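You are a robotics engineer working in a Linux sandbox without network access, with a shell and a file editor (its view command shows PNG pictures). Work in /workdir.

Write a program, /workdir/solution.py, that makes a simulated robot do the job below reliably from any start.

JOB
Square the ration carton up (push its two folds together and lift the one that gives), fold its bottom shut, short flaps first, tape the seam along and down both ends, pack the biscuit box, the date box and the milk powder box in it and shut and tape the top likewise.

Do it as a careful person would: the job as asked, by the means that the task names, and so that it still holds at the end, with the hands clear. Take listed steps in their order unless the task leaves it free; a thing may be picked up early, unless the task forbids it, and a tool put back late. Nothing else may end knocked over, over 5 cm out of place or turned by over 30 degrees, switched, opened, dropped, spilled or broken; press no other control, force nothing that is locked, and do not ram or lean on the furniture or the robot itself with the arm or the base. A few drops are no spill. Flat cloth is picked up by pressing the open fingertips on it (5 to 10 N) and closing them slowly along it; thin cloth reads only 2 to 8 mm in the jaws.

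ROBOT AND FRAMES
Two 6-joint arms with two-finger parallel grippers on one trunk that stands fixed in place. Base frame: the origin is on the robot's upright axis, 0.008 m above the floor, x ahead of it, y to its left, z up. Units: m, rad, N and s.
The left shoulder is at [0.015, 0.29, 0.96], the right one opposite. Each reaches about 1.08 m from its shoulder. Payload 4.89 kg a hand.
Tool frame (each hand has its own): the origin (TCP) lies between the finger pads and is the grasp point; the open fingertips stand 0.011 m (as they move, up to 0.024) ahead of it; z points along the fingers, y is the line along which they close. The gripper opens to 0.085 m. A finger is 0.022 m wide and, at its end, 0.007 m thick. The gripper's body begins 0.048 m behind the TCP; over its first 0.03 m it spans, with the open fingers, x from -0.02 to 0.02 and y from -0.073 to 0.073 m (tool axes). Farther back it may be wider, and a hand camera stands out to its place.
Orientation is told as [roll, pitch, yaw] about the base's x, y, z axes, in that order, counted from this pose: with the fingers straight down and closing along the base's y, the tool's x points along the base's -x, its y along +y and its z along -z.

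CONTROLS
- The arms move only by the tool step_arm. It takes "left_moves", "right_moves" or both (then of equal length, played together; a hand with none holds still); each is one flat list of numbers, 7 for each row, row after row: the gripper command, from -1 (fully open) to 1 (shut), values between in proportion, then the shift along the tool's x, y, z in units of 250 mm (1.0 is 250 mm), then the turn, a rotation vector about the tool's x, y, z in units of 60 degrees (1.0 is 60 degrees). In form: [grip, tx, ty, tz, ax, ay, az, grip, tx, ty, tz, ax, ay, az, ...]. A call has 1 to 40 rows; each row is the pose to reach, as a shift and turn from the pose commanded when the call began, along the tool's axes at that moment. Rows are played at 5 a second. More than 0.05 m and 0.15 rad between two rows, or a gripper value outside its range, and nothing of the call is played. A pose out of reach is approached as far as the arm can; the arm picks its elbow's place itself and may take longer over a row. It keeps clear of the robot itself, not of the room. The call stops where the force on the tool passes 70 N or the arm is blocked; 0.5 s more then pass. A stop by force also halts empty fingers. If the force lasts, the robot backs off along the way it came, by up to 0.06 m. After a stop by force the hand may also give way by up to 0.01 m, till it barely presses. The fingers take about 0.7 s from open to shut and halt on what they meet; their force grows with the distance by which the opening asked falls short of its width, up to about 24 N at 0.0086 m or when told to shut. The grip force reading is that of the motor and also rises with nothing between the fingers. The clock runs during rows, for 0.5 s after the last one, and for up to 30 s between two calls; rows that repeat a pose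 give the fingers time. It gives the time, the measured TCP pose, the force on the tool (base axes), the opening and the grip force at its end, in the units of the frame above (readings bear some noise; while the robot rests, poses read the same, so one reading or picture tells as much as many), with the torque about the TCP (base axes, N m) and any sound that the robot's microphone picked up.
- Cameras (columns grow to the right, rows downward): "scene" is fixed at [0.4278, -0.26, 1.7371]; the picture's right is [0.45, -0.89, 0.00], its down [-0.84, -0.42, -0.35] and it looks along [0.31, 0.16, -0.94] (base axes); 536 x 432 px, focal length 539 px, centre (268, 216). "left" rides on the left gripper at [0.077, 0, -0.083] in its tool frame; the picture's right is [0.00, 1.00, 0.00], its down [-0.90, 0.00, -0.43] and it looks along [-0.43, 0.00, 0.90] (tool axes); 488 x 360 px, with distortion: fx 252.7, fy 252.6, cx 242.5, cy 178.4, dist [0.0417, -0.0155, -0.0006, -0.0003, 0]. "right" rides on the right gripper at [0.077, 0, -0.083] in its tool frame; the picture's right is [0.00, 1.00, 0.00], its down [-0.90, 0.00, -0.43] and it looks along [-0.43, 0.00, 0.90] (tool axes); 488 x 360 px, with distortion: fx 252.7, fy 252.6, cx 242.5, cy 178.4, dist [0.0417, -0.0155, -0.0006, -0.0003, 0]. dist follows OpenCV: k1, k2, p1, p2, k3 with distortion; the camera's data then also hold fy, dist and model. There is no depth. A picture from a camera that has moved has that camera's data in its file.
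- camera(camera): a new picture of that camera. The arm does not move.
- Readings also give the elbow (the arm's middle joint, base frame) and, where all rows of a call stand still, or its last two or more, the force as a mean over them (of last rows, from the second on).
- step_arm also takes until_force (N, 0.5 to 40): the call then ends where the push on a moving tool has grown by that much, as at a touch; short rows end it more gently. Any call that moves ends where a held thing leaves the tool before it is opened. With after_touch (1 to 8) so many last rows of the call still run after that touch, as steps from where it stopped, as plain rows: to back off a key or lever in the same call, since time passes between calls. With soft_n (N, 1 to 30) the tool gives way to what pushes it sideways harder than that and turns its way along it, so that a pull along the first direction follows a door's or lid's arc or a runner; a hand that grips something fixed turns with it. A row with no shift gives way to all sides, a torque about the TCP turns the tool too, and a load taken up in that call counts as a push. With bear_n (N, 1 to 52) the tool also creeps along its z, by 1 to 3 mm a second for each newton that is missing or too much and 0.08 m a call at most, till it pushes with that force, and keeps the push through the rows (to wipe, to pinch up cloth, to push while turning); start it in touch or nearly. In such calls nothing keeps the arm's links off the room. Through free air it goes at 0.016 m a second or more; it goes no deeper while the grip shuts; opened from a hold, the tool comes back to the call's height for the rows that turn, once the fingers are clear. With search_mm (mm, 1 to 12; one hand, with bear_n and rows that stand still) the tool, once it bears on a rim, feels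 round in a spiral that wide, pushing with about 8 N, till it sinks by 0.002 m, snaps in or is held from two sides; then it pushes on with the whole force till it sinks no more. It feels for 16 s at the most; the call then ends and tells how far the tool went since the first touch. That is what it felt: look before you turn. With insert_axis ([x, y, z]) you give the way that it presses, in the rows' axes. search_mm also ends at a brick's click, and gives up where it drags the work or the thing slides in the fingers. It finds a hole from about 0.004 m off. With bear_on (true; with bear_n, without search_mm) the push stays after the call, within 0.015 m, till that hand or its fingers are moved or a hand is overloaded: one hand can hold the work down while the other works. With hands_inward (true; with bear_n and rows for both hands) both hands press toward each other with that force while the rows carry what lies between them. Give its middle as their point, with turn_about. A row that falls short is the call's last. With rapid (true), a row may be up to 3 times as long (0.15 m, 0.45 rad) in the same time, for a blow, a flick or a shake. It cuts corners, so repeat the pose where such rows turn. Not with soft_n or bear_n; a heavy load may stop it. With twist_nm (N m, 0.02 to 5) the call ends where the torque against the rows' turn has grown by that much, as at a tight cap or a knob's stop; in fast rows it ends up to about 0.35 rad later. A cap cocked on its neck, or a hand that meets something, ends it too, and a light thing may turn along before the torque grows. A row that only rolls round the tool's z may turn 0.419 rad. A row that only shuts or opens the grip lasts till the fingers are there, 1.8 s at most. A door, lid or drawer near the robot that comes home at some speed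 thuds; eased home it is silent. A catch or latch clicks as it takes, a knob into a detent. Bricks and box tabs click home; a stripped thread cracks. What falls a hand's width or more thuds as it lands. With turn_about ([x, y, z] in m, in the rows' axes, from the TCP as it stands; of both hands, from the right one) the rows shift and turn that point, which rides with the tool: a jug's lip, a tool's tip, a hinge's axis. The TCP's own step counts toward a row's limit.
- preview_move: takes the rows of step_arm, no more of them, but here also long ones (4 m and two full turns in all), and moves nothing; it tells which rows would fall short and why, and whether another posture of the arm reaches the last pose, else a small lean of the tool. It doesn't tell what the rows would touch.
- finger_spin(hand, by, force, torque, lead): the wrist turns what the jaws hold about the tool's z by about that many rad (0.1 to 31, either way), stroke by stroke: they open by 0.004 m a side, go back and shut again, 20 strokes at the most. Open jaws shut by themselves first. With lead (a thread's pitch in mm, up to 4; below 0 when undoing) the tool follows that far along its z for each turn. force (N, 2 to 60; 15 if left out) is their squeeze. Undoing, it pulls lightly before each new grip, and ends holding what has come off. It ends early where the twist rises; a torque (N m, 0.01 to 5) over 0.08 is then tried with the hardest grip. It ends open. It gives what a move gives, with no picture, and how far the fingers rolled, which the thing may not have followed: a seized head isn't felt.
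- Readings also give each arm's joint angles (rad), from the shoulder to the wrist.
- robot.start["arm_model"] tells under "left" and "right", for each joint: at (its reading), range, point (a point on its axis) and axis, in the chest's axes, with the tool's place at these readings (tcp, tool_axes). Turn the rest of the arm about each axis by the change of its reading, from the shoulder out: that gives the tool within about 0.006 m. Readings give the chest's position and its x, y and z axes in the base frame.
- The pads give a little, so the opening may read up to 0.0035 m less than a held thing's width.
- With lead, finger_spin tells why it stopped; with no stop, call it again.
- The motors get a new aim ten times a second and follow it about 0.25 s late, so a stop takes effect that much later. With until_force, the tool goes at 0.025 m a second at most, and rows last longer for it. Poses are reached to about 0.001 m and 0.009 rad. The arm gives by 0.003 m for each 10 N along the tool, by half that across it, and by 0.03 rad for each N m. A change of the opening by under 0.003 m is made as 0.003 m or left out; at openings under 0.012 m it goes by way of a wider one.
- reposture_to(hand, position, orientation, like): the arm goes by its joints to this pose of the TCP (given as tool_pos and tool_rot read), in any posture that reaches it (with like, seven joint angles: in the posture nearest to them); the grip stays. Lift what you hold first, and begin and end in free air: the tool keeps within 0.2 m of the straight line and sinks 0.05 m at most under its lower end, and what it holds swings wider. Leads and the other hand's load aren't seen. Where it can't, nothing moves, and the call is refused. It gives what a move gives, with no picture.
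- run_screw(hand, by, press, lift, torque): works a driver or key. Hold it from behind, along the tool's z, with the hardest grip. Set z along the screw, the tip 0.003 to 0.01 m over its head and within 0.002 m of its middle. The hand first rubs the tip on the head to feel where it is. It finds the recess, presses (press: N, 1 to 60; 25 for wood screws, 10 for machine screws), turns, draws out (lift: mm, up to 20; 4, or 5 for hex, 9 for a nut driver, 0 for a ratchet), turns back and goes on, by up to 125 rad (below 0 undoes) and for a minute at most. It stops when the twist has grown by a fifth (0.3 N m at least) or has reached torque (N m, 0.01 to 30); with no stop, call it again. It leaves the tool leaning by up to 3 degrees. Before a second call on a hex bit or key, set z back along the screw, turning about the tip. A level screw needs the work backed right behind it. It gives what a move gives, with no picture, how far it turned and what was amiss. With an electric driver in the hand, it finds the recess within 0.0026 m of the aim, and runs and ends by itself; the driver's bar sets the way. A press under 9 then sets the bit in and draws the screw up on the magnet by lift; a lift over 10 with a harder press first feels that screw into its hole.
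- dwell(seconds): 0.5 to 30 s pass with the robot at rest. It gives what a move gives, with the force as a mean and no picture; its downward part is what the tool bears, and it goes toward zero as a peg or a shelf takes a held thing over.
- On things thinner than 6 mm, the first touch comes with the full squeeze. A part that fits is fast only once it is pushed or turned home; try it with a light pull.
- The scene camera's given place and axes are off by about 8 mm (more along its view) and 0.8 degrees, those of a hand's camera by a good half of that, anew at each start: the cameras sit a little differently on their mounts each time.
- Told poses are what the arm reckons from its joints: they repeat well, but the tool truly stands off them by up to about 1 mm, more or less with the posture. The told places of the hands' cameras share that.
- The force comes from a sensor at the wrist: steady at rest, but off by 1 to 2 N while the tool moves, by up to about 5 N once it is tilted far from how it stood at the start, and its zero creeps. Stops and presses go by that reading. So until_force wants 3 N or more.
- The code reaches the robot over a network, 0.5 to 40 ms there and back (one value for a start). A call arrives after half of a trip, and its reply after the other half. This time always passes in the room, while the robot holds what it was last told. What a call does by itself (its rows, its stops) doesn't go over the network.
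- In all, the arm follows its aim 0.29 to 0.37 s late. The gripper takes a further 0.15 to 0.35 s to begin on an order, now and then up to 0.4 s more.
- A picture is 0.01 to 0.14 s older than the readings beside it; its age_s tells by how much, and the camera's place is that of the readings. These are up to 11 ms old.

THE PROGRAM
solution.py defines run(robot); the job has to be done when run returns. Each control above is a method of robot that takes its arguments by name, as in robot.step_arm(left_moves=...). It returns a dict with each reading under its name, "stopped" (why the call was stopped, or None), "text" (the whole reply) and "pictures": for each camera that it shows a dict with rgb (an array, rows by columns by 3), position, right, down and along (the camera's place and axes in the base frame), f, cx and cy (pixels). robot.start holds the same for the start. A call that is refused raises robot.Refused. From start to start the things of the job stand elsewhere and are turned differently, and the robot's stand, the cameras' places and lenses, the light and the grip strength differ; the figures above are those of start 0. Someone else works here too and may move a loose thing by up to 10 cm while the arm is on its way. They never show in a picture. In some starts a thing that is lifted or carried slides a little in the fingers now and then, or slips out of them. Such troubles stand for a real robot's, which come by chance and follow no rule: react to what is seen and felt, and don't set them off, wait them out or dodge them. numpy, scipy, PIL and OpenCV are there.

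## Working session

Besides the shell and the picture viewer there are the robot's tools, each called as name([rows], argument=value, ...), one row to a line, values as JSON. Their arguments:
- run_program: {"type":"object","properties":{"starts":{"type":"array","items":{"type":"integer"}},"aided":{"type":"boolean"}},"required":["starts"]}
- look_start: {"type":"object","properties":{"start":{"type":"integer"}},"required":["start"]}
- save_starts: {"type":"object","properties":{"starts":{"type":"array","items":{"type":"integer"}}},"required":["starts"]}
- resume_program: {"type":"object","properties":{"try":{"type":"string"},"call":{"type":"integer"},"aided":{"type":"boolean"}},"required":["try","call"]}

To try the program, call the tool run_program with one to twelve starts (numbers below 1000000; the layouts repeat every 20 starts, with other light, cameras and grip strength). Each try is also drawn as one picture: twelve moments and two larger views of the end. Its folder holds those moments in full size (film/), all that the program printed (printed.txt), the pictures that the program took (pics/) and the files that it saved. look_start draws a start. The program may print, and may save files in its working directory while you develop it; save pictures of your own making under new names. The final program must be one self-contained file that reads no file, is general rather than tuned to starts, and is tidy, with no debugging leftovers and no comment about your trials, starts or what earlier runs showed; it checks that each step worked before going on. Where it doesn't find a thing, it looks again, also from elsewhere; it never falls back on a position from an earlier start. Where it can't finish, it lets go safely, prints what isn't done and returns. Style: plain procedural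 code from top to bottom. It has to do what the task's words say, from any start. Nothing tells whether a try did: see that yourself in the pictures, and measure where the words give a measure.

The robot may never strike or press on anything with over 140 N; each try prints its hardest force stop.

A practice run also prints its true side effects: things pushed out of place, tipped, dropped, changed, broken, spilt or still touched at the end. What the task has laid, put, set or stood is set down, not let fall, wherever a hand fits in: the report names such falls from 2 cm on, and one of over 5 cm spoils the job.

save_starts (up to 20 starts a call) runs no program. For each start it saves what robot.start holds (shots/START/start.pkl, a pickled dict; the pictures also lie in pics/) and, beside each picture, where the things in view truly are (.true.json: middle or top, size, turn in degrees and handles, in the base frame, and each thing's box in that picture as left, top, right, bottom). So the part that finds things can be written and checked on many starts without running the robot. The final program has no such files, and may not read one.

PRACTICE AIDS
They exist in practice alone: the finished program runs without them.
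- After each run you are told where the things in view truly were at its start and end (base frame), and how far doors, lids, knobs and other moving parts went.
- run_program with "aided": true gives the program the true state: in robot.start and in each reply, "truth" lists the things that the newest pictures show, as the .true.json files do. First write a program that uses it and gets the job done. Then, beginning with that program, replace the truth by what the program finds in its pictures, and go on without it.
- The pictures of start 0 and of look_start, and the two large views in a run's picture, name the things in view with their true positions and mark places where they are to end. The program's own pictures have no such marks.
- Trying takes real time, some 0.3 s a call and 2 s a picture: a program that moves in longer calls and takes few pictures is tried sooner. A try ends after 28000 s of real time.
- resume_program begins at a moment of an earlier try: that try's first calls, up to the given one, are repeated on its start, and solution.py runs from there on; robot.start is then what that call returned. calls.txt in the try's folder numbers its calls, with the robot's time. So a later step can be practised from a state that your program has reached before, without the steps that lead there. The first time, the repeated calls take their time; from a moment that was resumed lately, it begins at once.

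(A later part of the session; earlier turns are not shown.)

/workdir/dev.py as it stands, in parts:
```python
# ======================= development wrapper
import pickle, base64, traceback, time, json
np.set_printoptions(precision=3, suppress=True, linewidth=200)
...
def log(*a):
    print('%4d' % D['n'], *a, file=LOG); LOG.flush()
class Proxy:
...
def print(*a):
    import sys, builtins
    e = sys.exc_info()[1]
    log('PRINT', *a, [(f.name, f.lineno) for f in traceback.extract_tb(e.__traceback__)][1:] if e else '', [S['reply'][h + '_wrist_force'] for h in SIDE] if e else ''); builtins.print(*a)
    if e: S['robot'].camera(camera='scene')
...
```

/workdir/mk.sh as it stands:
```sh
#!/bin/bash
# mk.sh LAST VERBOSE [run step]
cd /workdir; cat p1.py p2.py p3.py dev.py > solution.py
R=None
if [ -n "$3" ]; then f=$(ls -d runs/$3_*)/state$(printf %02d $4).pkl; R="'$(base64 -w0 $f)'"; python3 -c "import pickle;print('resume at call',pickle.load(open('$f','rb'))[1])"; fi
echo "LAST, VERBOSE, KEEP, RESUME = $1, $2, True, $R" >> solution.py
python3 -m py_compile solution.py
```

```bash
cd /workdir && sed -n 1,330p p3.py
```

```text
# ---------------------------------------------------------------- looking around

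def search(hand, name, guess):
    """Look all over the table for a thing, first with the scene camera, then from several places with the hand's."""
    go_home(hand)
    found = see(picture('scene'), name, guess, 0.7)
    for x, y in ((0, 0), (0.15, 0.2), (0, 0.4), (0.25, 0.45)):
        if not found:
            go(hand, shifted(home(hand), [x, y * SIDE[hand], 0]))
            found = see(picture(hand), name, guess, 0.7)
    require(found, 'the %s is nowhere to be seen' % name)
    return found


def look_at(hand, name, *outlines):
    """Find a thing with the hand's camera squarely over it. For the carton, tell which of the outlines it has."""
    S['opening'][hand] = 0.085
    for _ in range(4):
        before = THINGS[name]
        go(hand, viewpoint(hand, before))
        pic = picture(hand)
        found = [see(pic, name, dict(before, size=size), 0.15) for size in outlines or [before['size']]]
        THINGS[name] = max(filter(None, found), key=lambda thing: thing['fit']) if any(found) else search(hand, name, before)
        if any(found) and np.linalg.norm(THINGS[name]['at'] - before['at']) < 0.03:
            return THINGS[name]
    raise RuntimeError('the %s cannot be made out from above' % name)


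def confirm(hand, name):
    """A last look before the hand closes in, in case someone has moved the thing."""
    found = see(picture(hand), name, THINGS[name], 0.15)
    require(found and np.linalg.norm(found['at'] - THINGS[name]['at']) < 0.012, 'the %s has been moved' % name)


def survey():
    """Find the things and the table's edges, and feel the table's height."""
    move({hand: home(hand) for hand in SIDE})
    pics = [picture(camera) for camera in ('scene', 'left', 'right')]
    ahead = block([0.6, -0.15], heading(-90), FLAT)
    for name in ('carton', 'leaflet', 'tape gun', *BOXES):
        hand = 'left' if name in BOXES else 'right'
        THINGS[name] = see(pics[0], name, ahead, 0.7) or search(hand, name, ahead)
        go_home(hand)
    S['table top'] = see_table(pics)

    spots = places_near(dict(THINGS['carton'], size=(0.05, 0.08, 0)), 0.5, [0])
    spot = next((spot for spot in spots if clearance(spot, obstacles()) > 0.05 and
                 room('left', flat_pose('left', spot, 0, 0), None, obstacles()) > 0.03), None)
    require(spot, 'there is no bare spot to feel the table at')
    S['opening']['left'] = 0.05
    go('left', flat_pose('left', spot, 0, 0.05))
    require(touch_down('left', 0.1), 'the table is not where the cameras show it')
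    S['table'] = measured('left')[0][2] - 0.022
    for name, thing in THINGS.items():
        THINGS[name] = block(thing['at'], thing['axis'], thing['size'])
    nudge({'left': 0.06 * UP})


def calibrate(hand):
    """Learn how the hand's camera sits on its mount, from how a box seems to shift as the camera turns over it."""
    go_home(other(hand))
    name = min(BOXES, key=lambda name: abs(np.linalg.norm(THINGS[name]['at'] - shoulder(hand)) - 0.6))
    box = look_at(hand, name)
    outward = level(box['at'] - shoulder(hand))
    places = []
    for axis in (outward, -outward, outward):
        go(hand, viewpoint(hand, box, [axis]))
        found = see(picture(hand), name, box, 0.04)
        require(found, 'the %s has been moved' % name)
        places.append(found['at'])
    require(np.linalg.norm(places[0] - places[2]) < 0.003, 'the %s has been moved' % name)
    S['mount'][hand] = S[hand][1].T @ (places[1] - (places[0] + places[2]) / 2) / 2


# ---------------------------------------------------------------- handling the boxes and the gun

def attempt(hands, step, *arguments):
    """Do a step. After a mishap, clear these hands and do it again; each step begins from what it finds."""
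    for tries_left in (3, 2, 1, 0):
        try:
            return step(*arguments)
        except RuntimeError as trouble:
            if not tries_left:
                raise
            print('Trying again, since', trouble)
            clear_hands(*hands)


def clear_hands(*hands):
    """Let go of the carton, draw back, put back what the hands carry and go home."""
    for hand in hands:
        if not S['load'][hand] and S['opening'][hand] < 0.07:
            grip({hand: S['reply'][hand + '_grip_width'] + 0.012})
    for hand in hands:
        if room(hand, S[hand], *surroundings(hand)) < 0.03:
            over_carton = distance(S[hand][0], THINGS['carton']) < 0.03
            nudge({hand: 0.03 * UP if over_carton else 0.02 * UP - 0.04 * S[hand][1][:, 2]}, 0.01)
            nudge({hand: max(S['table'] + THINGS['carton']['size'][2] + 0.09 - S[hand][0][2], 0.03) * UP}, 0.02)
    for hand in hands:
        if S['load'][hand] == 'tape gun':
            put_gun_back()
        elif S['load'][hand]:
            set_box_down(hand, THINGS[S['load'][hand]], S['tilt'], 0.06)
        go_home(hand)


def box_grasps(box):
    """The ways to take a box that are within reach, the plainest first: hand, tilt, and the box by either end."""
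    for tilt, hand in itertools.product((0, 20, 35), SIDE):
        away = np.copysign(1, box['axis'] @ (box['at'] - shoulder(hand)))
        for turned in (dict(box, axis=sign * box['axis']) for sign in (away, -away)):
            if all(room(hand, box_pose(turned, tilt, lift), None, obstacles(*BOXES)) > 0.01 for lift in (0, 0.1)):
                yield hand, tilt, turned


def pick_box(name):
    """Take a box with a light grip and lift it. Gives the hand."""
    hand = next(box_grasps(THINGS[name]), ['left'])[0]
    go_home(other(hand))
    grasp = next(box_grasps(look_at(hand, name)), None)
    require(grasp, 'the %s is out of reach' % name)
    hand, S['tilt'], box = grasp
    THINGS[name] = box
    go_home(other(hand))
    go(hand, box_pose(box, S['tilt'], 0.08))
    confirm(hand, name)
    S['opening'][hand] = BOXES[name][1] + 0.02
    move({hand: box_pose(box, S['tilt'], 0.045)}, 0.01)
    approach({hand: box_pose(box, S['tilt'], 0)})
    for opening in np.arange(BOXES[name][1] - 0.003, BOXES[name][2] - 0.006, -0.003):
        grip({hand: opening})
        if holding(hand):
            S['load'][hand] = name
            nudge({hand: 0.06 * UP}, 0.015)
            return hand
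    raise RuntimeError('the fingers missed the ' + name)


def set_box_down(hand, place, tilt, height):
    """Bring the box over a place at this height, lower it till it stands, and let go."""
    go(hand, box_pose(place, tilt, height))
    touched = move({hand: box_pose(place, tilt, 0.012)}, 0.005, 7) or touch_down(hand, 0.03)
    require(touched and S[hand][0][2] < box_pose(place, tilt, 0.045)[0][2], 'the box did not come down on its place')
    THINGS[S['load'][hand]], S['load'][hand] = place, None
    grip({hand: S['opening'][hand] + 0.012})
    nudge({hand: height * UP}, 0.02)


def parked(name, box, zones, margin):
    """Whether the box lies apart from the others and the zones, where the left hand takes it from straight above."""
    return clearance(box, [*zones, *(grown(THINGS[n], 0.02, 0.02) for n in BOXES if n != name)]) > margin and \
        next(box_grasps(dict(box, at=box['at'] + margin * level(box['at'] - shoulder('left')))), [])[:2] == ('left', 0)


def park_box(name, zones):
    hand = pick_box(name)
    for place in places_near(THINGS[name], 0.5, (-90, -45, 0, 45, 90)):
        if parked(name, place, zones, 0.025) and \
                all(room(hand, box_pose(place, S['tilt'], lift), None, obstacles()) > 0.015 for lift in (0, 0.1)):
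            return set_box_down(hand, place, S['tilt'], 0.06)
    raise RuntimeError('there is no room to set the %s aside' % name)


def clear_zones(zones):
    """Set aside the boxes that are in the way, first the one with most room for the fingers."""
    def finger_room(name):
        fingers = footprint(dict(THINGS[name], size=(0.045, 0.09, 0)))
        return min(distance(fingers, THINGS[n]).min() for n in BOXES if n != name)

    for _ in BOXES:
        in_the_way = [name for name in BOXES if not parked(name, THINGS[name], zones, 0.0)]
        if in_the_way:
            attempt(SIDE, park_box, max(in_the_way, key=finger_room), zones)


def lying_gun_pose(lift):
    gun = THINGS['tape gun']
    return gun_pose(gun['at'] - block_axes(gun) @ GUN_MIDDLE + lift * UP, block_axes(gun))


def pick_gun():
    look_at('right', 'tape gun')
    go('right', lying_gun_pose(0.09))
    confirm('right', 'tape gun')
    S['opening']['right'] = 0.055
    move({'right': lying_gun_pose(0.05)}, 0.01)
    approach({'right': lying_gun_pose(0)})
    grip({'right': 0.0})
    require(0.017 < S['reply']['right_grip_width'] < 0.027, "the fingers missed the tape gun's handle")
    S['load']['right'] = 'tape gun'
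    nudge({'right': 0.08 * UP}, 0.015)


def put_gun_back():
    go('right', lying_gun_pose(0.06))
    require(move({'right': lying_gun_pose(-0.01)}, 0.003, 6), 'the tape gun did not come down on the table')
    S['load']['right'] = None
    grip({'right': 0.055})
    nudge({'right': 0.08 * UP}, 0.02)


# ---------------------------------------------------------------- handling the carton

def carry(shift, degrees=0.0, axis=UP, contact=(0, 0, 0)):
    """Move both hands as one: shift them, and turn them about the middle between their points of contact."""
    middle = np.mean([S[hand][0] + S[hand][1] @ contact for hand in SIDE], axis=0)
    count = 1 + int(max(np.linalg.norm(shift) / 0.012, abs(degrees) / 3))
    turns = [(t, turn(axis, t * degrees)) for t in np.arange(1, count + 1) / count]
    play({hand: [(middle + t * shift + r @ (S[hand][0] - middle), r @ S[hand][1]) for t, r in turns] for hand in SIDE})


def hover_over_flat(flat):
    for hand in SIDE:
        S['opening'][hand] = 0.085
        go(hand, flat_pose(hand, flat, 0.15, 0.15))
    confirm('right', 'carton')
    S['opening'].update(left=0.05, right=0.05)


def make_room():
    """Choose the site for shutting, set boxes aside and slide the flat carton to where both hands can square it."""
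    for tolerance in (0.001, 0.001, 0.021, 0.03, 0.045):
        go_home('left')
        flat = look_at('right', 'carton')
        goal = find_site(flat, squaring_poses)
        S['site'] = find_site(block([0.53, 0.03], heading(160), BOTTOM_OPEN), closing_poses)
        clear_zones([grown(S['site'], 0.09, 0.07), grown(flat, 0.01, 0.01), grown(between(flat, goal, 0.5), 0.02, 0.02),
                     grown(goal, 0.05, 0.13)])
        if offset(flat, goal) < tolerance:
            return flat
        hover_over_flat(flat)
        move({hand: flat_pose(hand, flat, 0.13, 0.016) for hand in SIDE}, 0.02)
        tare(*SIDE)
        for hand in SIDE:
            press({hand: -UP}, 10)
        carry(goal['at'] - flat['at'], angle_from(flat['axis'], goal['axis']))
        nudge({hand: 0.05 * UP for hand in SIDE}, 0.01)
        THINGS['carton'] = goal
    raise RuntimeError('the flat carton does not slide to its place')


def push_folds_together():
    """Squeeze the flat carton between its two folds and lift the right one, till the walls stand."""
    flat = make_room()
    inward = {hand: -SIDE[hand] * flat['axis'] for hand in SIDE}
    hover_over_flat(flat)
    move({hand: flat_pose(hand, flat, FLAT[0] / 2 + 0.012, 0.025) for hand in SIDE}, 0.025)
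    approach({hand: flat_pose(hand, flat, FLAT[0] / 2 + 0.012, 0.0015) for hand in SIDE})
    tare(*SIDE)
    nudge({hand: 0.01 * inward[hand] for hand in SIDE}, 0.002)
    press(inward, 32)
    squeeze = (S['left'][0] - fold_pose('left', flat, 0)[0]) @ flat['axis']
    angles = [*np.linspace(2.5, 10, 20), *np.linspace(11, 30, 15), *np.linspace(32, 85, 25)]
    play({hand: [fold_pose(hand, flat, a, np.interp(a, [6, 30], [squeeze, 0])) for a in angles] for hand in SIDE})
    risen = np.linalg.norm(S['reply']['left_wrist_force'] - S['zero']['left'])
    play({hand: [fold_pose(hand, flat, a) for a in np.linspace(85, 15, 25)] for hand in SIDE})
    S['flat'] = flat


def set_creases():
    """Pin the carton down and bend its creases past square, further each time, till the walls stay upright."""
    flat = S['flat']
    tube = block(flat['at'] - HALF_WIDTH * flat['axis'], flat['axis'], TUBE)
    nudge({'left': 0.06 * UP - 0.03 * flat['axis']}, 0.01)
    nudge({'left': 0.05 * UP - 0.2 * leftward(flat['axis'])})
    move({'left': pin_pose(flat, 0.16, 0.05)})
    move({'left': pin_pose(flat, 0.122, 0.012)}, 0.01)
    tare('left')
    press({'left': -UP}, 12)
    wall, bend = 30, 126
    for _ in range(7):
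        play({'right': [fold_pose('right', flat, a) for a in np.linspace(wall - 15, bend, 40)]})
        S['reply'] = S['robot'].dwell(seconds=20)
        play({'right': [fold_pose('right', flat, a) for a in np.linspace(bend, 60, 20)]})
        nudge({'right': 0.1 * UP})
        THINGS['carton'] = tube
        shear = (look_at('right', 'carton')['at'] - tube['at']) @ flat['axis']
        wall = np.degrees(np.arccos(np.clip(shear / (2 * HALF_WIDTH), -1, 1)))
        if wall > 86:
            break
        bend = min(bend + 0.8 * (90 - wall), 155)
        S['opening']['right'] = 0.05
        go('right', shifted(fold_pose('right', flat, wall - 15), 0.08 * UP))
        move({'right': fold_pose('right', flat, wall - 15)}, 0.02)
    move({'left': pin_pose(flat, 0.122, 0.015)}, 0.004)
    move({'left': pin_pose(flat, 0.165, 0.04)}, 0.02)
    nudge({'left': 0.1 * UP - 0.15 * flat['axis']})
    require(abs(wall - 90) < 12, "the carton's walls do not stay upright")


def tip_over(middle, across, half, landing):
    """Squeeze two walls about this middle, lift the carton, tip it a quarter turn away and set it down."""
    inward = {hand: -SIDE[hand] * across for hand in SIDE}
    for hand in ('right', 'left'):
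        S['opening'][hand] = 0.06
        go(hand, roll_pose(hand, middle, across, half + 0.05, 40))
    approach({hand: roll_pose(hand, middle, across, half + 0.008, 40) for hand in SIDE})
    tare(*SIDE)
    press(inward, 10)
    carry((S['table'] + 0.205 - middle[2]) * UP)
    require(push(inward) > 3, 'the carton slipped from between the hands')
    carry(np.zeros(3), -90, across, (-0.011, 0, 0.019))
    require(push(inward) > 3, 'the carton slipped from between the hands')
    carry((landing + 0.012 - 0.205) * UP)
    nudge({hand: -0.022 * UP for hand in SIDE}, 0.0015, 3.5)
    nudge({hand: -0.05 * inward[hand] for hand in SIDE}, 0.005)


def tip_carton(before, after):
    """Tip the carton from one way of standing to the next, and see that it stands so."""
    for _ in range(3):
        go_home('left')
        carton = look_at('right', 'carton', before, after)
        at, axis = carton['at'], carton['axis']
        if carton['size'] == after:
            return
        if after == BOTTOM_OPEN:
            tip_over(at + 0.089 * UP, axis, HALF_LENGTH, 0.136)
        elif after == ON_END:
            tip_over(at + 0.135 * UP, leftward(axis), HALF_WIDTH, 0.124)
            at = at + 0.041 * axis
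        else:
            at = at - 0.041 * axis
            tip_over(at + 0.124 * UP, leftward(axis), HALF_WIDTH, 0.054)
        THINGS['carton'] = block(at, axis, after)
    raise RuntimeError('the carton does not tip over')
```

```bash
cd /workdir && sed -n 331,700p p3.py
```

```text
def bring_to_site():
    """Carry the open carton by its short flaps to the site, unless it stands there."""
    for _ in range(4):
        go_home('left')
        carton, site = look_at('right', 'carton'), S['site']
        carton['axis'] = np.copysign(1, carton['axis'] @ heading(125)) * carton['axis']
        if offset(carton, site) < 0.02:
            return carton
        for hand in ('right', 'left'):
            S['opening'][hand] = 0.07
            go(hand, carry_pose(hand, carton, 0.07))
        approach({hand: carry_pose(hand, carton, 0) for hand in SIDE})
        for opening in (0.012, 0.0):
            grip({hand: opening for hand in SIDE})
        for shift, degrees in ((0.07 * UP, 0), (site['at'] - carton['at'], angle_from(carton['axis'], site['axis'])), (-0.05 * UP, 0)):
            require(all(holding(hand) for hand in SIDE), 'the fingers have no hold on the short flaps')
            carry(shift, degrees)
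        THINGS['carton'] = dict(site, size=carton['size'])
        nudge({hand: -0.022 * UP for hand in SIDE}, 0.002, 4)
        grip({hand: 0.04 for hand in SIDE})
        nudge({hand: 0.07 * UP for hand in SIDE}, 0.02)
    raise RuntimeError('the carton does not come to stand at its site')


def shut_flaps():
    """Fold the short flaps, then the long ones. The left hand stays, holding them down across the seam."""
    carton = bring_to_site()

    def come_to(hand, flap, opening):
        S['opening'][hand] = opening
        go(hand, shifted(flap_pose(carton, flap, 0, 0.02), 0.07 * UP))
        approach({hand: flap_pose(carton, flap, 0, 0.02)})
        move({hand: flap_pose(carton, flap, 0)}, 0.008)

    def fold(hand, flap, start, end):
        play({hand: [flap_pose(carton, flap, angle) for angle in np.linspace(start, end, (end - start) // 4 + 1)]})

    come_to('right', 'far', 0.085)
    come_to('left', 'near', 0.0)
    angles = np.linspace(0, 94, 30)
    play({'right': [flap_pose(carton, 'far', angle) for angle in angles],
          'left': [flap_pose(carton, 'near', np.interp(angle, [0, 30, 65], [0, 35, 95])) for angle in angles]})
    nudge({'left': 0.11 * UP + 0.05 * carton['axis']})

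    S['opening']['left'] = 0.045
    move({'left': flap_pose(carton, 'corner', 0, 0.06)})
    move({'left': flap_pose(carton, 'corner', 0)}, 0.015)
    for opening in (0.012, 0.0):
        grip({'left': opening})
    require(holding('left'), 'the fingers missed the long flap')
    fold('left', 'corner', 0, 62)
    left = -leftward(carton['axis'])
    nudge({'right': 0.02 * UP + 0.005 * left}, 0.005)
    nudge({'right': 0.06 * UP + 0.01 * left})
    S['opening']['right'] = 0.0
    move({'right': flap_pose(carton, 'right', 62, 0.04)})
    tare('right')
    move({'right': flap_pose(carton, 'right', 62, -0.001)}, 0.006)
    grip({'left': 0.015})
    move({'left': flap_pose(carton, 'corner', 62, 0.06)}, 0.015)
    fold('right', 'right', 62, 90)
    press({'right': -UP}, 10)

    move({'left': shifted(flap_pose(carton, 'corner', 30, 0.09), 0.06 * UP)})
    S['opening']['left'] = 0.05
    move({'left': shifted(flap_pose(carton, 'left', 0, 0.02), 0.06 * UP)})
    tare('left')
    move({'left': flap_pose(carton, 'left', 0, 0.018)}, 0.02)
    fold('left', 'left', 0, 90)
    nudge({'left': -0.006 * UP}, 0.003)
    nudge({'right': 0.1 * UP - 0.05 * left}, 0.02)
    press({'left': -UP}, 24)
    THINGS['carton'] = dict(carton, size=BOTTOM_SHUT if carton['size'] == BOTTOM_OPEN else TOP_SHUT)
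    require(abs(measured('left')[0][2] - flap_pose(carton, 'left', 90)[0][2]) < 0.006, 'the flaps do not lie flat')


def lay_tape(start, end, way, tilt, rips):
    """Roll the gun along the carton between two places, pressing it on; the tape is heard coming off the roll."""
    carton = THINGS['carton']
    first, last = tape_pose(carton, *start, tilt), tape_pose(carton, *end, tilt)
    strokes = round(np.linalg.norm(last[0] - first[0]) / 0.02)
    for force in (6, 8, 11):
        move({'right': shifted(first, -0.02 * way)}, 0.008)
        tare('right')
        S['heard'].clear()
        press({'right': way}, force, 0.035)
        for _ in range(strokes):
            nudge({'right': (last[0] - first[0]) / strokes}, 0.004)
            press({'right': way}, force)
        if S['heard'].count('rip') >= rips:
            return
        move({'right': shifted(last, -0.02 * way)}, 0.004)
    raise RuntimeError('the tape does not take')


def tape_seam():
    """One strip: up the far end, along the seam and down the near end, where it is torn off on the gun's blade."""
    carton = THINGS['carton']
    near, left = carton['axis'], -leftward(carton['axis'])
    wall = HALF_LENGTH + HALF_BOARD
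    pick_gun()
    go('right', tape_pose(carton, -wall - 0.03, 0.05, GUN_UPRIGHT))
    press({'left': -UP}, 24)
    lay_tape((-wall, -0.052), (-wall, -0.008), near, GUN_UPRIGHT, 3)
    move({'right': tape_pose(carton, -wall - 0.014, 0.02, GUN_UPRIGHT)}, 0.004)
    lay_tape((-0.112, 0), (-0.01, 0), -UP, GUN_UPRIGHT, 6)

    nudge({'left': 0.03 * UP + 0.01 * near}, 0.005)
    nudge({'left': 0.1 * left + 0.03 * UP})
    go('left', steady_pose(carton, 0.04))
    move({'left': steady_pose(carton, 0.004)}, 0.01)
    tare('left')
    press({'left': -UP}, 24)
    lay_tape((-0.01, 0), (0.112, 0), -UP, GUN_UPRIGHT, 6)
    move({'right': tape_pose(carton, wall + 0.02, 0.016, GUN_UPRIGHT)}, 0.004)
    move({'right': tape_pose(carton, wall + 0.02, 0.016, GUN_LEANING)})
    lay_tape((wall, -0.008), (wall, -0.052), -near, GUN_LEANING, 3)
    move({'right': tape_pose(carton, wall + 0.04, 0.1, GUN_LEANING - 20)}, 0.008)
    require('snap' in S['heard'], 'the tape did not tear off')
    nudge({'left': 0.06 * UP + 0.02 * left}, 0.008)
    put_gun_back()


def spread_boxes(carton):
    """Open the fingers between the two boxes in the carton, which slides them apart for the third."""
    gap = berth(carton, BOXES['date box'], 0)
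    S['opening']['left'] = 0.0
    go('left', box_pose(gap, 0, 0.2))
    approach({'left': box_pose(gap, 0, 0.008)})
    for opening in (0.03, 0.06, 0.08, 0.06):
        grip({'left': opening})
    nudge({'left': 0.2 * UP}, 0.02)


def pack(name, along):
    """Lay a box across the carton's floor, this far from the middle, and see that it lies in there."""
    go_home('right')
    for _ in range(3):
        carton = look_at('left', 'carton')
        inside = see(picture('left'), name, carton, 0.12)
        if inside and distance(inside['at'], carton) < 0:
            THINGS[name] = inside
            return
        if along == 0:
            spread_boxes(carton)
        require(pick_box(name) == 'left' and S['tilt'] == 0, 'the %s is beyond the left hand' % name)
        set_box_down('left', berth(carton, BOXES[name], along), 0, 0.22)
    raise RuntimeError('the %s is not in the carton' % name)


def run(robot):
    S.update(robot=robot, reply=robot.start, table=ROUGH_TABLE_HEIGHT, heard=[], mount={}, cast={}, zero={},
             opening=dict.fromkeys(SIDE, 0.085), load=dict.fromkeys(SIDE))
    S.update({hand: measured(hand) for hand in SIDE})
    THINGS.clear()
    steps = [('finding the things', SIDE, survey),
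             ('setting up the left camera', SIDE, calibrate, 'left'),
             ('setting up the right camera', SIDE, calibrate, 'right'),
             ('opening the carton', SIDE, push_folds_together),
             ('squaring it up', SIDE, set_creases),
             ('standing it bottom up', SIDE, tip_carton, TUBE, BOTTOM_OPEN),
             ('shutting the bottom', SIDE, shut_flaps),
             ('taping the bottom', ['right'], tape_seam),
             ('tipping the carton on its end', SIDE, tip_carton, BOTTOM_SHUT, ON_END),
             ('standing it upright', SIDE, tip_carton, ON_END, TOP_OPEN),
             ('bringing it within reach', SIDE, bring_to_site),
             ('packing the biscuit box', SIDE, pack, 'biscuit box', -0.04),
             ('packing the date box', SIDE, pack, 'date box', 0.04),
             ('packing the milk powder box', SIDE, pack, 'milk powder box', 0),
             ('shutting the top', SIDE, shut_flaps),
             ('taping the top', ['right'], tape_seam)]
    try:
        while steps:
            attempt(*steps[0][1:])
            del steps[0]
        print('The carton is packed and taped.')
    except (RuntimeError, robot.Refused) as trouble:
        print('Stopped, since %s. Not done: %s.' % (trouble, ', '.join(step[0] for step in steps)))
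    with contextlib.suppress(RuntimeError, robot.Refused):
        clear_hands(*SIDE)
```

```bash
cd /workdir && sed -n 220,250p p1.py && python3 - <<'E'
s=open('dev.py').read()
s=s.replace("import pickle, base64, traceback, time, json","import pickle, base64, traceback, time, json, builtins")
s=s.replace("    print('%4d' % D['n']","    builtins.print('%4d' % D['n']")
open('dev.py','w').write(s)
E
./mk.sh 99 1; cat ed.py off.py vc.py; python3 vc.py carton 39:171
```

```text
def tare(*hands):
    for hand in hands:
        S['zero'][hand] = np.array(S['reply'][hand + '_wrist_force'])


def push(ways):
    """How hard the hands push along their ways, over their last reading in free air."""
    return np.mean([(S['zero'][hand] - S['reply'][hand + '_wrist_force']) @ way for hand, way in ways.items()])


def rows(hand, poses):
    start, axes = S[hand]
    numbers = []
    for position, orientation in poses:
        numbers += [1 - 2 * S['opening'][hand] / 0.085, *(axes.T @ (position - start) / 0.25),
                    *(Rotation.from_matrix(axes.T @ orientation).as_rotvec() / np.radians(60))]
    return [float(number) for number in numbers]


def play(paths, until_force=None):
    """Move each hand through its list of poses. Tells whether a touch ended the move."""
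    options = {'until_force': until_force} if until_force else {}
    done = 0
    while done < len(next(iter(paths.values()))):
        part = {hand: poses[done:done + 40] for hand, poses in paths.items()}
        reply = S['reply'] = S['robot'].step_arm(**{hand + '_moves': rows(hand, part[hand]) for hand in part}, **options)
        S['heard'] += re.findall(r'\w+', ' '.join(re.findall(r'heard: (.*)', reply['text'])))
        stop = reply['stopped']
        for hand in SIDE:
            if stop or hand + ' hand out of reach' in reply['text']:
                S[hand] = measured(hand)
def sub(f,*pairs):
    s=open('/workdir/'+f).read()
    for a,b in zip(pairs[::2],pairs[1::2]):
        assert s.count(a)==1,(s.count(a),a)
        s=s.replace(a,b)
    open('/workdir/'+f,'w').write(s)
def fn(f,name,new):
    s=open('/workdir/'+f).read(); a=s.index('def '+name+'(')
    b=s.find('\n\n\n',a); b=len(s)-1 if b<0 else b
    s=s[:a]+new.strip('\n')+s[b:] if new.strip() else s[:a]+s[b+3:]
    open('/workdir/'+f,'w').write(s)
import os
if os.path.exists("/workdir/v/a.png"): os.remove("/workdir/v/a.png")
import pickle, sys, glob, time
exec(open('/workdir/p1.py').read()+open('/workdir/p2.py').read()+open('/workdir/p3.py').read())
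from ortho import mont, Image
np.set_printoptions(precision=3,suppress=True,linewidth=200)
class Fake:
    def __init__(s,p,c): s.r={'pictures':{c:p}}
    def camera(s,camera): return s.r
def rundir(r): return glob.glob('/workdir/runs/%03d_*'%int(r))[0]
def load(run,c):
    raw,cam,T,s,r,th=pickle.load(open(rundir(run)+'/cam%04d.pkl'%int(c),'rb')); S.clear(); S.update(s,reply=r,robot=Fake(raw,cam)); THINGS.clear(); THINGS.update(th)
    return picture(cam),T
def show(pic): return (255*(pic['rgb']/255.)**0.7).astype(np.uint8)
def draw(im,pic,f,col=(255,0,0),top=True):
    for z in (0,f['size'][2]) if top else (0,):
        P=f['at']+(np.array([[-.5,-.5,0],[.5,-.5,0],[.5,.5,0],[-.5,.5,0]])*f['size'])@block_axes(f).T+z*UP
        cv2.polylines(im,[np.stack(project(pic,P),-1).round().astype(np.int32)],True,col,1)
# vc.py name run:call...  : picture, mask and fitted outline
from off import *
ims=[];labels=[];n=sys.argv[1]
for c in sys.argv[2:]:
    pic,T=load(*c.split(':')); im=show(pic)
    f=see(pic,n,THINGS.get(n,block([0.6,-0.15],heading(-90),FLAT)),0.15 if n in THINGS else 0.7); print(c,f and (f['at'],round(float(f['fit']),2)))
    if f: draw(im,pic,f)
    ims+=[Image.fromarray(im),Image.fromarray((colour(pic,n if n!='leaflet' else 'carton')*255.).astype(np.uint8))]; labels+=[c,c]
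mont(ims,'v/a.png',4,0.8,labels)
39:171 (array([ 0.521, -0.132,  0.739]), 0.73)
```

run_program(starts=[0,5,11,13], aided=true)

```text
start 0: the program ran to its end; ended at 365 s after 155 calls; force stops 0; side effects: none; picture: runs/042_start0/film.png
truly, at the start (base frame, m): ration carton middle [0.697, -0.189, 0.734], turned -49.0 degrees; biscuit box middle [0.494, 0.052, 0.75], turned -106.0 degrees; ration carton inside top [0.663, -0.219, 0.82], turned -49.0 degrees; date box middle [0.733, 0.071, 0.748], turned -52.0 degrees; milk powder box middle [0.613, 0.162, 0.752], turned -49.0 degrees; ration carton back bottom flap middle [0.738, -0.379, 0.744], turned to 0.0 degrees (shut 90.0, open 0.0); ration carton front bottom flap middle [0.626, -0.251, 0.734], turned to 0.0 degrees (shut 90.0, open 0.0); ration carton left bottom flap middle [0.606, -0.222, 0.741], turned to 0.0 degrees (shut 90.0, open 0.0); ration carton back wall middle [0.808, -0.317, 0.744], turned to 178.0 degrees (shut 90.0, open 0.0); ration carton left wall middle [0.674, -0.163, 0.741], turned to 2.0 degrees (shut 90.0, open 0.0); ration carton left top flap middle [0.741, -0.104, 0.741], turned to 0.0 degrees (shut 90.0, open 0.0); ration carton front top flap middle [0.767, -0.127, 0.734], turned to 0.0 degrees (shut 90.0, open 0.0); ration carton back top flap middle [0.879, -0.255, 0.744], turned to 0.0 degrees (shut 90.0, open 0.0)
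truly, at the end (base frame, m): ration carton middle [0.512, 0.002, 0.734], turned -49.0 degrees; biscuit box middle [0.729, 0.287, 0.75], turned -104.0 degrees; date box middle [0.832, 0.189, 0.748], turned -52.0 degrees; milk powder box middle [0.532, 0.301, 0.752], turned -140.0 degrees; ration carton left bottom flap middle [0.376, 0.022, 0.819], turned to -1.3 degrees (shut 90.0, open 0.0); ration carton back bottom flap middle [0.466, -0.088, 0.9], turned to 3.4 degrees (shut 90.0, open 0.0); ration carton left wall middle [0.444, 0.08, 0.819], turned to 76.8 degrees (shut 90.0, open 0.0); ration carton front bottom flap middle [0.441, -0.059, 0.734], turned to 0.0 degrees (shut 90.0, open 0.0); ration carton back wall middle [0.537, -0.027, 0.903], turned to 103.2 degrees (shut 90.0, open 0.0); ration carton right bottom flap middle [0.537, -0.164, 0.818], turned to -1.2 degrees (shut 90.0, open 0.0); ration carton back top flap middle [0.608, 0.035, 0.903], turned to 0.0 degrees (shut 90.0, open 0.0); ration carton left top flap middle [0.512, 0.139, 0.819], turned to 0.0 degrees (shut 90.0, open 0.0); ration carton right wall middle [0.604, -0.104, 0.818], turned to 76.8 degrees (shut 90.0, open 0.0); ration carton front top flap middle [0.582, 0.064, 0.734], turned to 0.3 degrees (shut 90.0, open 0.0); ration carton right top flap middle [0.672, -0.045, 0.818], turned to -0.0 degrees (shut 90.0, open 0.0)
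truly, parts that move: ration carton back bottom flap turns from 90 (shut) to 0 (open) degrees: 0 at the start, 0 to 3.5 on the way, 3.4 at the end; ration carton front bottom flap turns from 90 (shut) to 0 (open) degrees: 0 at the start, 0 to 0.4 on the way, 0 at the end; ration carton left bottom flap turns from 90 (shut) to 0 (open) degrees: 0 at the start, -1.3 to 0 on the way, -1.3 at the end; ration carton back wall turns from 90 (shut) to 0 (open) degrees: 178 at the start, 53.2 to 178 on the way, 103.2 at the end; ration carton left wall turns from 90 (shut) to 0 (open) degrees: 2 at the start, 2 to 126.8 on the way, 76.8 at the end; ration carton left top flap turns from 90 (shut) to 0 (open) degrees: 0 at the start, 0 to 0 on the way, 0 at the end; ration carton front top flap turns from 90 (shut) to 0 (open) degrees: 0 at the start, 0 to 0.3 on the way, 0.3 at the end; ration carton back top flap turns from 90 (shut) to 0 (open) degrees: 0 at the start, 0 to 0 on the way, 0 at the end
Trying again, since the biscuit box slipped out of the fingers
Trying again, since the carton's walls do not stay upright
Stopped, since a pose was out of reach. Not done: squaring it up, standing it bottom up, shutting the bottom, taping the bottom, tipping the carton on its end, standing it upright, bringing it within reach, packing the biscuit box, packing the date box, packing the milk powder box, shutting the top, taping the top.

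start 5: the program ran to its end; ended at 1187 s after 510 calls; force stops 0; side effects: none; picture: runs/042_start5/film.png
truly, at the start (base frame, m): ration carton middle [0.48, -0.117, 0.732], turned -88.0 degrees; biscuit box middle [0.435, 0.238, 0.748], turned -172.0 degrees; ration carton inside top [0.435, -0.119, 0.819], turned -88.0 degrees; date box middle [0.376, 0.088, 0.746], turned 76.0 degrees; milk powder box middle [0.591, 0.187, 0.75], turned 45.0 degrees; ration carton back top flap middle [0.581, -0.283, 0.742], turned to 0.0 degrees (shut 90.0, open 0.0); ration carton back wall middle [0.487, -0.287, 0.742], turned to 178.0 degrees (shut 90.0, open 0.0); leaflet middle [0.812, -0.056, 0.863], turned -85.0 degrees; ration carton front top flap middle [0.573, -0.113, 0.732], turned to 0.0 degrees (shut 90.0, open 0.0); red tape gun middle [0.548, -0.479, 0.759], turned 16.0 degrees; ration carton left top flap middle [0.568, -0.079, 0.739], turned to 0.0 degrees (shut 90.0, open 0.0); ration carton left wall middle [0.478, -0.082, 0.739], turned to 2.0 degrees (shut 90.0, open 0.0); ration carton back bottom flap middle [0.393, -0.291, 0.742], turned to 0.0 degrees (shut 90.0, open 0.0); ration carton front bottom flap middle [0.386, -0.121, 0.732], turned to 0.0 degrees (shut 90.0, open 0.0); ration carton left bottom flap middle [0.388, -0.086, 0.739], turned to 0.0 degrees (shut 90.0, open 0.0)
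truly, at the end (base frame, m): ration carton middle [0.452, -0.085, 0.783], turned 172.0 degrees; biscuit box middle [0.504, -0.014, 0.756], turned 82.0 degrees; ration carton inside top [0.464, 0.001, 0.738], turned 172.0 degrees; date box middle [0.555, 0.349, 0.746], turned 75.0 degrees; milk powder box middle [0.615, 0.247, 0.75], turned 44.0 degrees
truly, parts that move: ration carton back top flap turns from 90 (shut) to 0 (open) degrees: 0 at the start, 0 to 1.9 on the way, 0.9 at the end; ration carton back wall turns from 90 (shut) to 0 (open) degrees: 178 at the start, 45 to 178 on the way, 88.3 at the end; ration carton front top flap turns from 90 (shut) to 0 (open) degrees: 0 at the start, -0.4 to 1 on the way, -0.3 at the end; ration carton left top flap turns from 90 (shut) to 0 (open) degrees: 0 at the start, 0 to 0 on the way, 0 at the end; ration carton left wall turns from 90 (shut) to 0 (open) degrees: 2 at the start, 2 to 135 on the way, 91.7 at the end; ration carton back bottom flap turns from 90 (shut) to 0 (open) degrees: 0 at the start, 0 to 90.3 on the way, 90.1 at the end; ration carton front bottom flap turns from 90 (shut) to 0 (open) degrees: 0 at the start, -0.3 to 90.3 on the way, 90.1 at the end; ration carton left bottom flap turns from 90 (shut) to 0 (open) degrees: 0 at the start, -0.2 to 92.4 on the way, 89.8 at the end
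Trying again, since the biscuit box slipped out of the fingers
Trying again, since the biscuit box cannot be made out from above
Trying again, since the biscuit box cannot be made out from above
Stopped, since the biscuit box cannot be made out from above. Not done: packing the biscuit box, packing the date box, packing the milk powder box, shutting the top, taping the top.

start 11: the program ran to its end; ended at 19 s after 20 calls; force stops 0; side effects: none; picture: runs/042_start11/film.png
truly, at the start (base frame, m): biscuit box middle [0.819, 0.042, 0.753], turned -12.0 degrees; ration carton inside top [0.713, -0.16, 0.824], turned -118.0 degrees; date box middle [0.824, 0.218, 0.751], turned 150.0 degrees; milk powder box middle [0.936, -0.039, 0.755], turned 27.0 degrees; red tape gun middle [0.532, -0.514, 0.764], turned -35.0 degrees; ration carton back wall middle [0.671, -0.331, 0.747], turned to 178.0 degrees (shut 90.0, open 0.0); ration carton right bottom flap middle [0.576, -0.319, 0.74], turned to -0.0 degrees (shut 90.0, open 0.0); ration carton back bottom flap middle [0.589, -0.286, 0.747], turned to 0.0 degrees (shut 90.0, open 0.0); ration carton back top flap middle [0.754, -0.375, 0.747], turned to 0.0 degrees (shut 90.0, open 0.0); ration carton left bottom flap middle [0.69, -0.107, 0.744], turned to 0.0 degrees (shut 90.0, open 0.0); ration carton front bottom flap middle [0.67, -0.136, 0.737], turned to 0.0 degrees (shut 90.0, open 0.0); leaflet middle [0.948, -0.451, 0.868], turned -124.0 degrees; ration carton front top flap middle [0.835, -0.226, 0.737], turned to 0.0 degrees (shut 90.0, open 0.0); ration carton left wall middle [0.769, -0.15, 0.744], turned to 2.0 degrees (shut 90.0, open 0.0)
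truly, at the end (base frame, m): ration carton middle [0.752, -0.181, 0.737], turned -118.0 degrees; biscuit box middle [0.819, 0.042, 0.753], turned -12.0 degrees; ration carton inside top [0.713, -0.16, 0.824], turned -118.0 degrees; date box middle [0.824, 0.218, 0.751], turned 150.0 degrees; milk powder box middle [0.936, -0.039, 0.755], turned 27.0 degrees
truly, parts that move: ration carton back wall turns from 90 (shut) to 0 (open) degrees: 178 at the start, 178 to 178 on the way, 178 at the end; ration carton right bottom flap turns from 90 (shut) to 0 (open) degrees: -0 at the start, -0 to -0 on the way, -0 at the end; ration carton back bottom flap turns from 90 (shut) to 0 (open) degrees: 0 at the start, 0 to 0 on the way, 0 at the end; ration carton back top flap turns from 90 (shut) to 0 (open) degrees: 0 at the start, 0 to 0 on the way, 0 at the end; ration carton left bottom flap turns from 90 (shut) to 0 (open) degrees: 0 at the start, 0 to 0 on the way, 0 at the end; ration carton front bottom flap turns from 90 (shut) to 0 (open) degrees: 0 at the start, 0 to 0 on the way, 0 at the end; ration carton front top flap turns from 90 (shut) to 0 (open) degrees: 0 at the start, 0 to 0 on the way, 0 at the end; ration carton left wall turns from 90 (shut) to 0 (open) degrees: 2 at the start, 2 to 2 on the way, 2 at the end
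Trying again, since there is no bare spot to feel the table at
Trying again, since there is no bare spot to feel the table at
Trying again, since there is no bare spot to feel the table at
Stopped, since there is no bare spot to feel the table at. Not done: finding the things, setting up the left camera, setting up the right camera, opening the carton, squaring it up, standing it bottom up, shutting the bottom, taping the bottom, tipping the carton on its end, standing it upright, bringing it within reach, packing the biscuit box, packing the date box, packing the milk powder box, shutting the top, taping the top.

start 13: the program ran to its end; ended at 720 s after 306 calls; force stops 0; side effects: none; picture: runs/042_start13/film.png
truly, at the start (base frame, m): ration carton middle [0.42, -0.162, 0.733], turned -102.0 degrees; biscuit box middle [0.428, 0.173, 0.75], turned -135.0 degrees; ration carton inside top [0.377, -0.152, 0.82], turned -102.0 degrees; date box middle [0.458, 0.03, 0.748], turned 146.0 degrees; milk powder box middle [0.609, 0.201, 0.752], turned 28.0 degrees; ration carton back top flap middle [0.476, -0.347, 0.743], turned to 0.0 degrees (shut 90.0, open 0.0); leaflet middle [0.72, -0.188, 0.864], turned -85.0 degrees; ration carton back wall middle [0.384, -0.328, 0.743], turned to 178.0 degrees (shut 90.0, open 0.0); ration carton front top flap middle [0.512, -0.181, 0.733], turned to 0.0 degrees (shut 90.0, open 0.0); ration carton left top flap middle [0.515, -0.146, 0.74], turned to 0.0 degrees (shut 90.0, open 0.0); ration carton left wall middle [0.427, -0.127, 0.74], turned to 2.0 degrees (shut 90.0, open 0.0); ration carton back bottom flap middle [0.293, -0.308, 0.743], turned to 0.0 degrees (shut 90.0, open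 0.0); ration carton front bottom flap middle [0.328, -0.142, 0.733], turned to 0.0 degrees (shut 90.0, open 0.0); ration carton left bottom flap middle [0.34, -0.108, 0.74], turned to 0.0 degrees (shut 90.0, open 0.0); red tape gun middle [0.41, -0.661, 0.761], turned 21.0 degrees
truly, at the end (base frame, m): ration carton middle [0.42, -0.162, 0.733], turned -102.0 degrees; biscuit box middle [0.428, 0.173, 0.75], turned -135.0 degrees; ration carton inside top [0.377, -0.152, 0.82], turned -102.0 degrees; date box middle [0.465, 0.035, 0.748], turned 145.0 degrees; milk powder box middle [0.809, 0.26, 0.752], turned -18.0 degrees
truly, parts that move: ration carton back top flap turns from 90 (shut) to 0 (open) degrees: 0 at the start, 0 to 0 on the way, 0 at the end; ration carton back wall turns from 90 (shut) to 0 (open) degrees: 178 at the start, 178 to 178 on the way, 178 at the end; ration carton front top flap turns from 90 (shut) to 0 (open) degrees: 0 at the start, 0 to 0 on the way, 0 at the end; ration carton left top flap turns from 90 (shut) to 0 (open) degrees: 0 at the start, 0 to 0 on the way, 0 at the end; ration carton left wall turns from 90 (shut) to 0 (open) degrees: 2 at the start, 2 to 2 on the way, 2 at the end; ration carton back bottom flap turns from 90 (shut) to 0 (open) degrees: 0 at the start, 0 to 0 on the way, 0 at the end; ration carton front bottom flap turns from 90 (shut) to 0 (open) degrees: 0 at the start, 0 to 0 on the way, 0 at the end; ration carton left bottom flap turns from 90 (shut) to 0 (open) degrees: 0 at the start, 0 to 0 on the way, 0 at the end
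Trying again, since there is no room to set the date box aside
Trying again, since there is no room to set the date box aside
Trying again, since there is no room to set the date box aside
Trying again, since there is no room to set the date box aside
Trying again, since there is no room to set the date box aside
Trying again, since there is no room to set the date box aside
Trying again, since there is no room to set the date box aside
Trying again, since there is no room to set the date box aside
Trying again, since there is no room to set the date box aside
Trying again, since there is no room to set the date box aside
Trying again, since there is no room to set the date box aside
Trying again, since there is no room to set the date box aside
Trying again, since there is no room to set the date box aside
Trying again, since there is no room to set the date box aside
Trying again, since there is no room to set the date box aside
Stopped, since there is no room to set the date box aside. Not done: opening the carton, squaring it up, standing it bottom up, shutting the bottom, taping the bottom, tipping the carton on its end, standing it upright, bringing it within reach, packing the biscuit box, packing the date box, packing the milk powder box, shutting the top, taping the top.
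```

```bash
cd /workdir && cut -c1-250 runs/042_start0/log.txt; echo; cut -c1-250 runs/042_start11/log.txt | head -12
```

```text
   0 === step 0 survey t=0
   4 see carton [ 0.752 -0.252] -49 h0.008 fit 0.78 ERR [-3.  0.] mm 0.5 deg 
   4 see leaflet [ 1.071 -0.005] -46 h0.265 fit 0.81  
   4 see tape gun [ 1.004 -0.494] 41 h0.058 fit 0.45  
   4 see biscuit box [0.493 0.054] -106 h0.036 fit 0.81 ERR [-1. -1.] mm 0.0 deg 
   4 see date box [0.731 0.073] -53 h0.032 fit 0.82 ERR [-3.  0.] mm -1.0 deg 
   4 see milk powder box [0.612 0.166] -47 h0.040 fit 0.79 ERR [-3.  2.] mm 2.0 deg 
   7 === step 1 calibrate t=18
   9 see biscuit box [0.498 0.051] -106 h0.036 fit 0.83 ERR [-0.  4.] mm 0.0 deg 
  11 see biscuit box [0.492 0.049] -106 h0.036 fit 0.83 ERR [ 4. -1.] mm 0.0 deg 
  13 see biscuit box [0.496 0.055] -106 h0.036 fit 0.83 ERR [-3.  2.] mm 0.0 deg 
  15 see biscuit box [0.492 0.05 ] -106 h0.036 fit 0.83 ERR [ 3. -1.] mm 0.0 deg 
  15 === step 2 calibrate t=42
  19 see biscuit box [0.493 0.045] -107 h0.036 fit 0.83 ERR [7. 1.] mm -1.0 deg 
  21 see biscuit box [0.49  0.046] -106 h0.036 fit 0.83 ERR [ 7. -2.] mm 0.0 deg 
  23 see biscuit box [0.499 0.056] -106 h0.036 fit 0.84 ERR [-5.  3.] mm -0.5 deg 
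  25 see biscuit box [0.49  0.046] -106 h0.036 fit 0.83 ERR [ 7. -2.] mm 0.0 deg 
  25 table 0.7312 [0.732] {'left': array([3.4, 0. , 1. ]), 'right': array([0.4, 6.5, 0.1])}
  25 === step 3 push_folds_together t=72
  27 see carton [ 0.752 -0.257] -50 h0.008 fit 0.79 ERR [ 0. -3.] mm -0.5 deg bw=178 lw=2
  27 site [ 0.572 -0.077] -50 off 0.255
  27 site [0.53 0.03] 160 off 0.000
  31 see biscuit box [0.494 0.052] -106 h0.036 fit 0.83 ERR [-0. -0.] mm 0.0 deg 
  33 see biscuit box [0.494 0.05 ] -105 h0.036 fit 0.79 ERR [2. 0.] mm 1.0 deg 
  36 grip {'left': np.float64(0.047)} [(0.0491, 4.4)]
  38 STOP stopped in row 8 (left hand): the held thing left the tool; the commanded pose is now the measured one
  38    ['heard: thud'] [0.1, 0.2, 0.0]
  38 PRINT Trying again, since the biscuit box slipped out of the fingers [('park_box', 890), ('set_box_down', 871), ('go', 362), ('play', 264)] [[-0.3, 0.1, 0.1], [0.1, 0.2, 0.0]]
  40 grip {'left': 0.059300000000000005} [(0.0592, 0.0)]
  43 see biscuit box [0.527 0.085] -105 h0.036 fit 0.84 ERR [ 1. -1.] mm 0.0 deg 
  45 see biscuit box [0.529 0.086] -104 h0.036 fit 0.83 ERR [-0. -1.] mm 1.0 deg 
  47 see biscuit box [0.528 0.084] -105 h0.036 fit 0.80 ERR [ 2. -0.] mm 0.0 deg 
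  50 grip {'left': np.float64(0.047)} [(0.0491, 4.6)]
  54 grip {'left': np.float64(0.059)} [(0.0592, 0.2)]
  57 see date box [0.732 0.071] -52 h0.032 fit 0.83 ERR [-0. -1.] mm 0.0 deg 
  59 see date box [0.735 0.069] -52 h0.032 fit 0.78 ERR [3. 0.] mm 0.5 deg 
  62 grip {'left': np.float64(0.051)} [(0.0536, 5.2)]
  67 grip {'left': np.float64(0.063)} [(0.0636, 0.1)]
  70 see milk powder box [0.613 0.162] -50 h0.040 fit 0.83 ERR [ 0. -0.] mm -1.0 deg 
  72 see milk powder box [0.615 0.161] -50 h0.040 fit 0.78 ERR [2. 1.] mm -0.5 deg 
  75 grip {'left': np.float64(0.048999999999999995)} [(0.0512, 4.8)]
  80 grip {'left': np.float64(0.061)} [(0.0612, 0.2)]
  85 see carton [ 0.753 -0.256] -50 h0.008 fit 0.58 ERR [ 0. -1.] mm -0.5 deg bw=178 lw=2 rw=2
  90 press left 8.9/10 went 10.4 calls 4 [ 0.661 -0.15   0.763]
  94 press right 8.8/10 went 8.5 calls 4 [ 0.844 -0.364  0.766]
 100 see carton [ 0.584 -0.083] -50 h0.008 fit 0.79 ERR [ 1. -3.] mm -0.5 deg bw=178 lw=2
 100 site [ 0.564 -0.063] -50 off 0.028
 100 site [0.53 0.03] 160 off 0.000
 103 see carton [ 0.585 -0.082] -50 h0.008 fit 0.58 ERR [ 1. -1.] mm -0.5 deg bw=178 lw=2 rw=2
 108 press left 9.7/10 went 11.3 calls 4 [0.493 0.024 0.762]
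 111 press right 10.3/10 went 8.3 calls 3 [ 0.676 -0.19   0.766]
 116 see carton [ 0.566 -0.064] -49 h0.008 fit 0.79 ERR [ 1. -2.] mm 0.0 deg bw=178 lw=2
 116 site [ 0.566 -0.064] -49 off 0.000
 116 site [0.53 0.03] 160 off 0.000
 119 see carton [ 0.566 -0.061] -49 h0.008 fit 0.59 ERR [-1. -0.] mm 0.0 deg bw=178 lw=2 rw=2
 125 press left+right 31.6/32 went 14.8 calls 3 [0.425 0.099 0.756] [ 0.709 -0.227  0.758]
 128 STOP stopped in row 13 (left hand): the held thing left the tool; the commanded pose is now the measured one
 129 === step 4 set_creases t=298
 138 press left 11.0/12 went 13.3 calls 5 [ 0.446 -0.124  0.758]
 144 see carton [0.464 0.054] -50 h0.177 fit 0.55 ERR [-70.  -2.] mm -0.5 deg bbf=4 bw=62 lw=118 rw=118
 146 see carton [0.464 0.052] -50 h0.177 fit 0.66 ERR [-68.  -3.] mm -0.5 deg bbf=4 bw=62 lw=118 rw=118
 149 PRINT Trying again, since the carton's walls do not stay upright [('set_creases', 1018), ('require', 211)] [[-0.7, -0.7, 0.4], [0.6, 0.9, 0.8]]
 151 grip {'left': 0.062} [(0.0621, 0.0)]
 152 REACH ['left hand out of reach, approached as far as the arm can: row 4 (row 4: the arm would meet the other arm; short by 0.003 m and 0.0 rad)']
 152 PRINT Stopped, since a pose was out of reach. Not done: squaring it up, standing it bottom up, shutting the bottom, taping the bottom, tipping the carton on its end, standing it upright, bringing it within reach, packing the biscuit box, packing
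 154 grip {'left': 0.0741} [(0.0748, 0.1)]
 155 REACH ['left hand out of reach, approached as far as the arm can: row 1 (row 1: the arm would meet the other arm; short by 0.009 m and 0.0 rad)']

   0 === step 0 survey t=0
   4 see carton [ 0.707 -0.269] -119 h0.008 fit 0.77 ERR [12.  2.] mm -1.0 deg 
   4 see leaflet [ 0.934 -0.492] -123 h0.265 fit 0.80  
   4 see tape gun [ 0.528 -0.528] -37 h0.058 fit 0.83  
   4 see biscuit box [0.821 0.029] -13 h0.036 fit 0.80 ERR [  5. -12.] mm -1.0 deg 
   4 see date box [0.825 0.205] -29 h0.032 fit 0.83 ERR [  7. -11.] mm 1.0 deg 
   4 see milk powder box [ 0.94  -0.055] -154 h0.040 fit 0.82 ERR [ 3. 17.] mm -0.5 deg 
   4 PRINT Trying again, since there is no bare spot to feel the table at [('survey', 779), ('require', 211)] [[0.1, -0.4, -0.1], [0.3, 0.3, -0.2]]
   9 see carton [ 0.707 -0.269] -119 h0.008 fit 0.77 ERR [12.  2.] mm -1.0 deg 
   9 see leaflet [ 0.934 -0.492] -123 h0.265 fit 0.80  
   9 see tape gun [ 0.528 -0.528] -37 h0.058 fit 0.83  
   9 see biscuit box [0.821 0.029] -13 h0.036 fit 0.80 ERR [  5. -12.] mm -1.0 deg 
```

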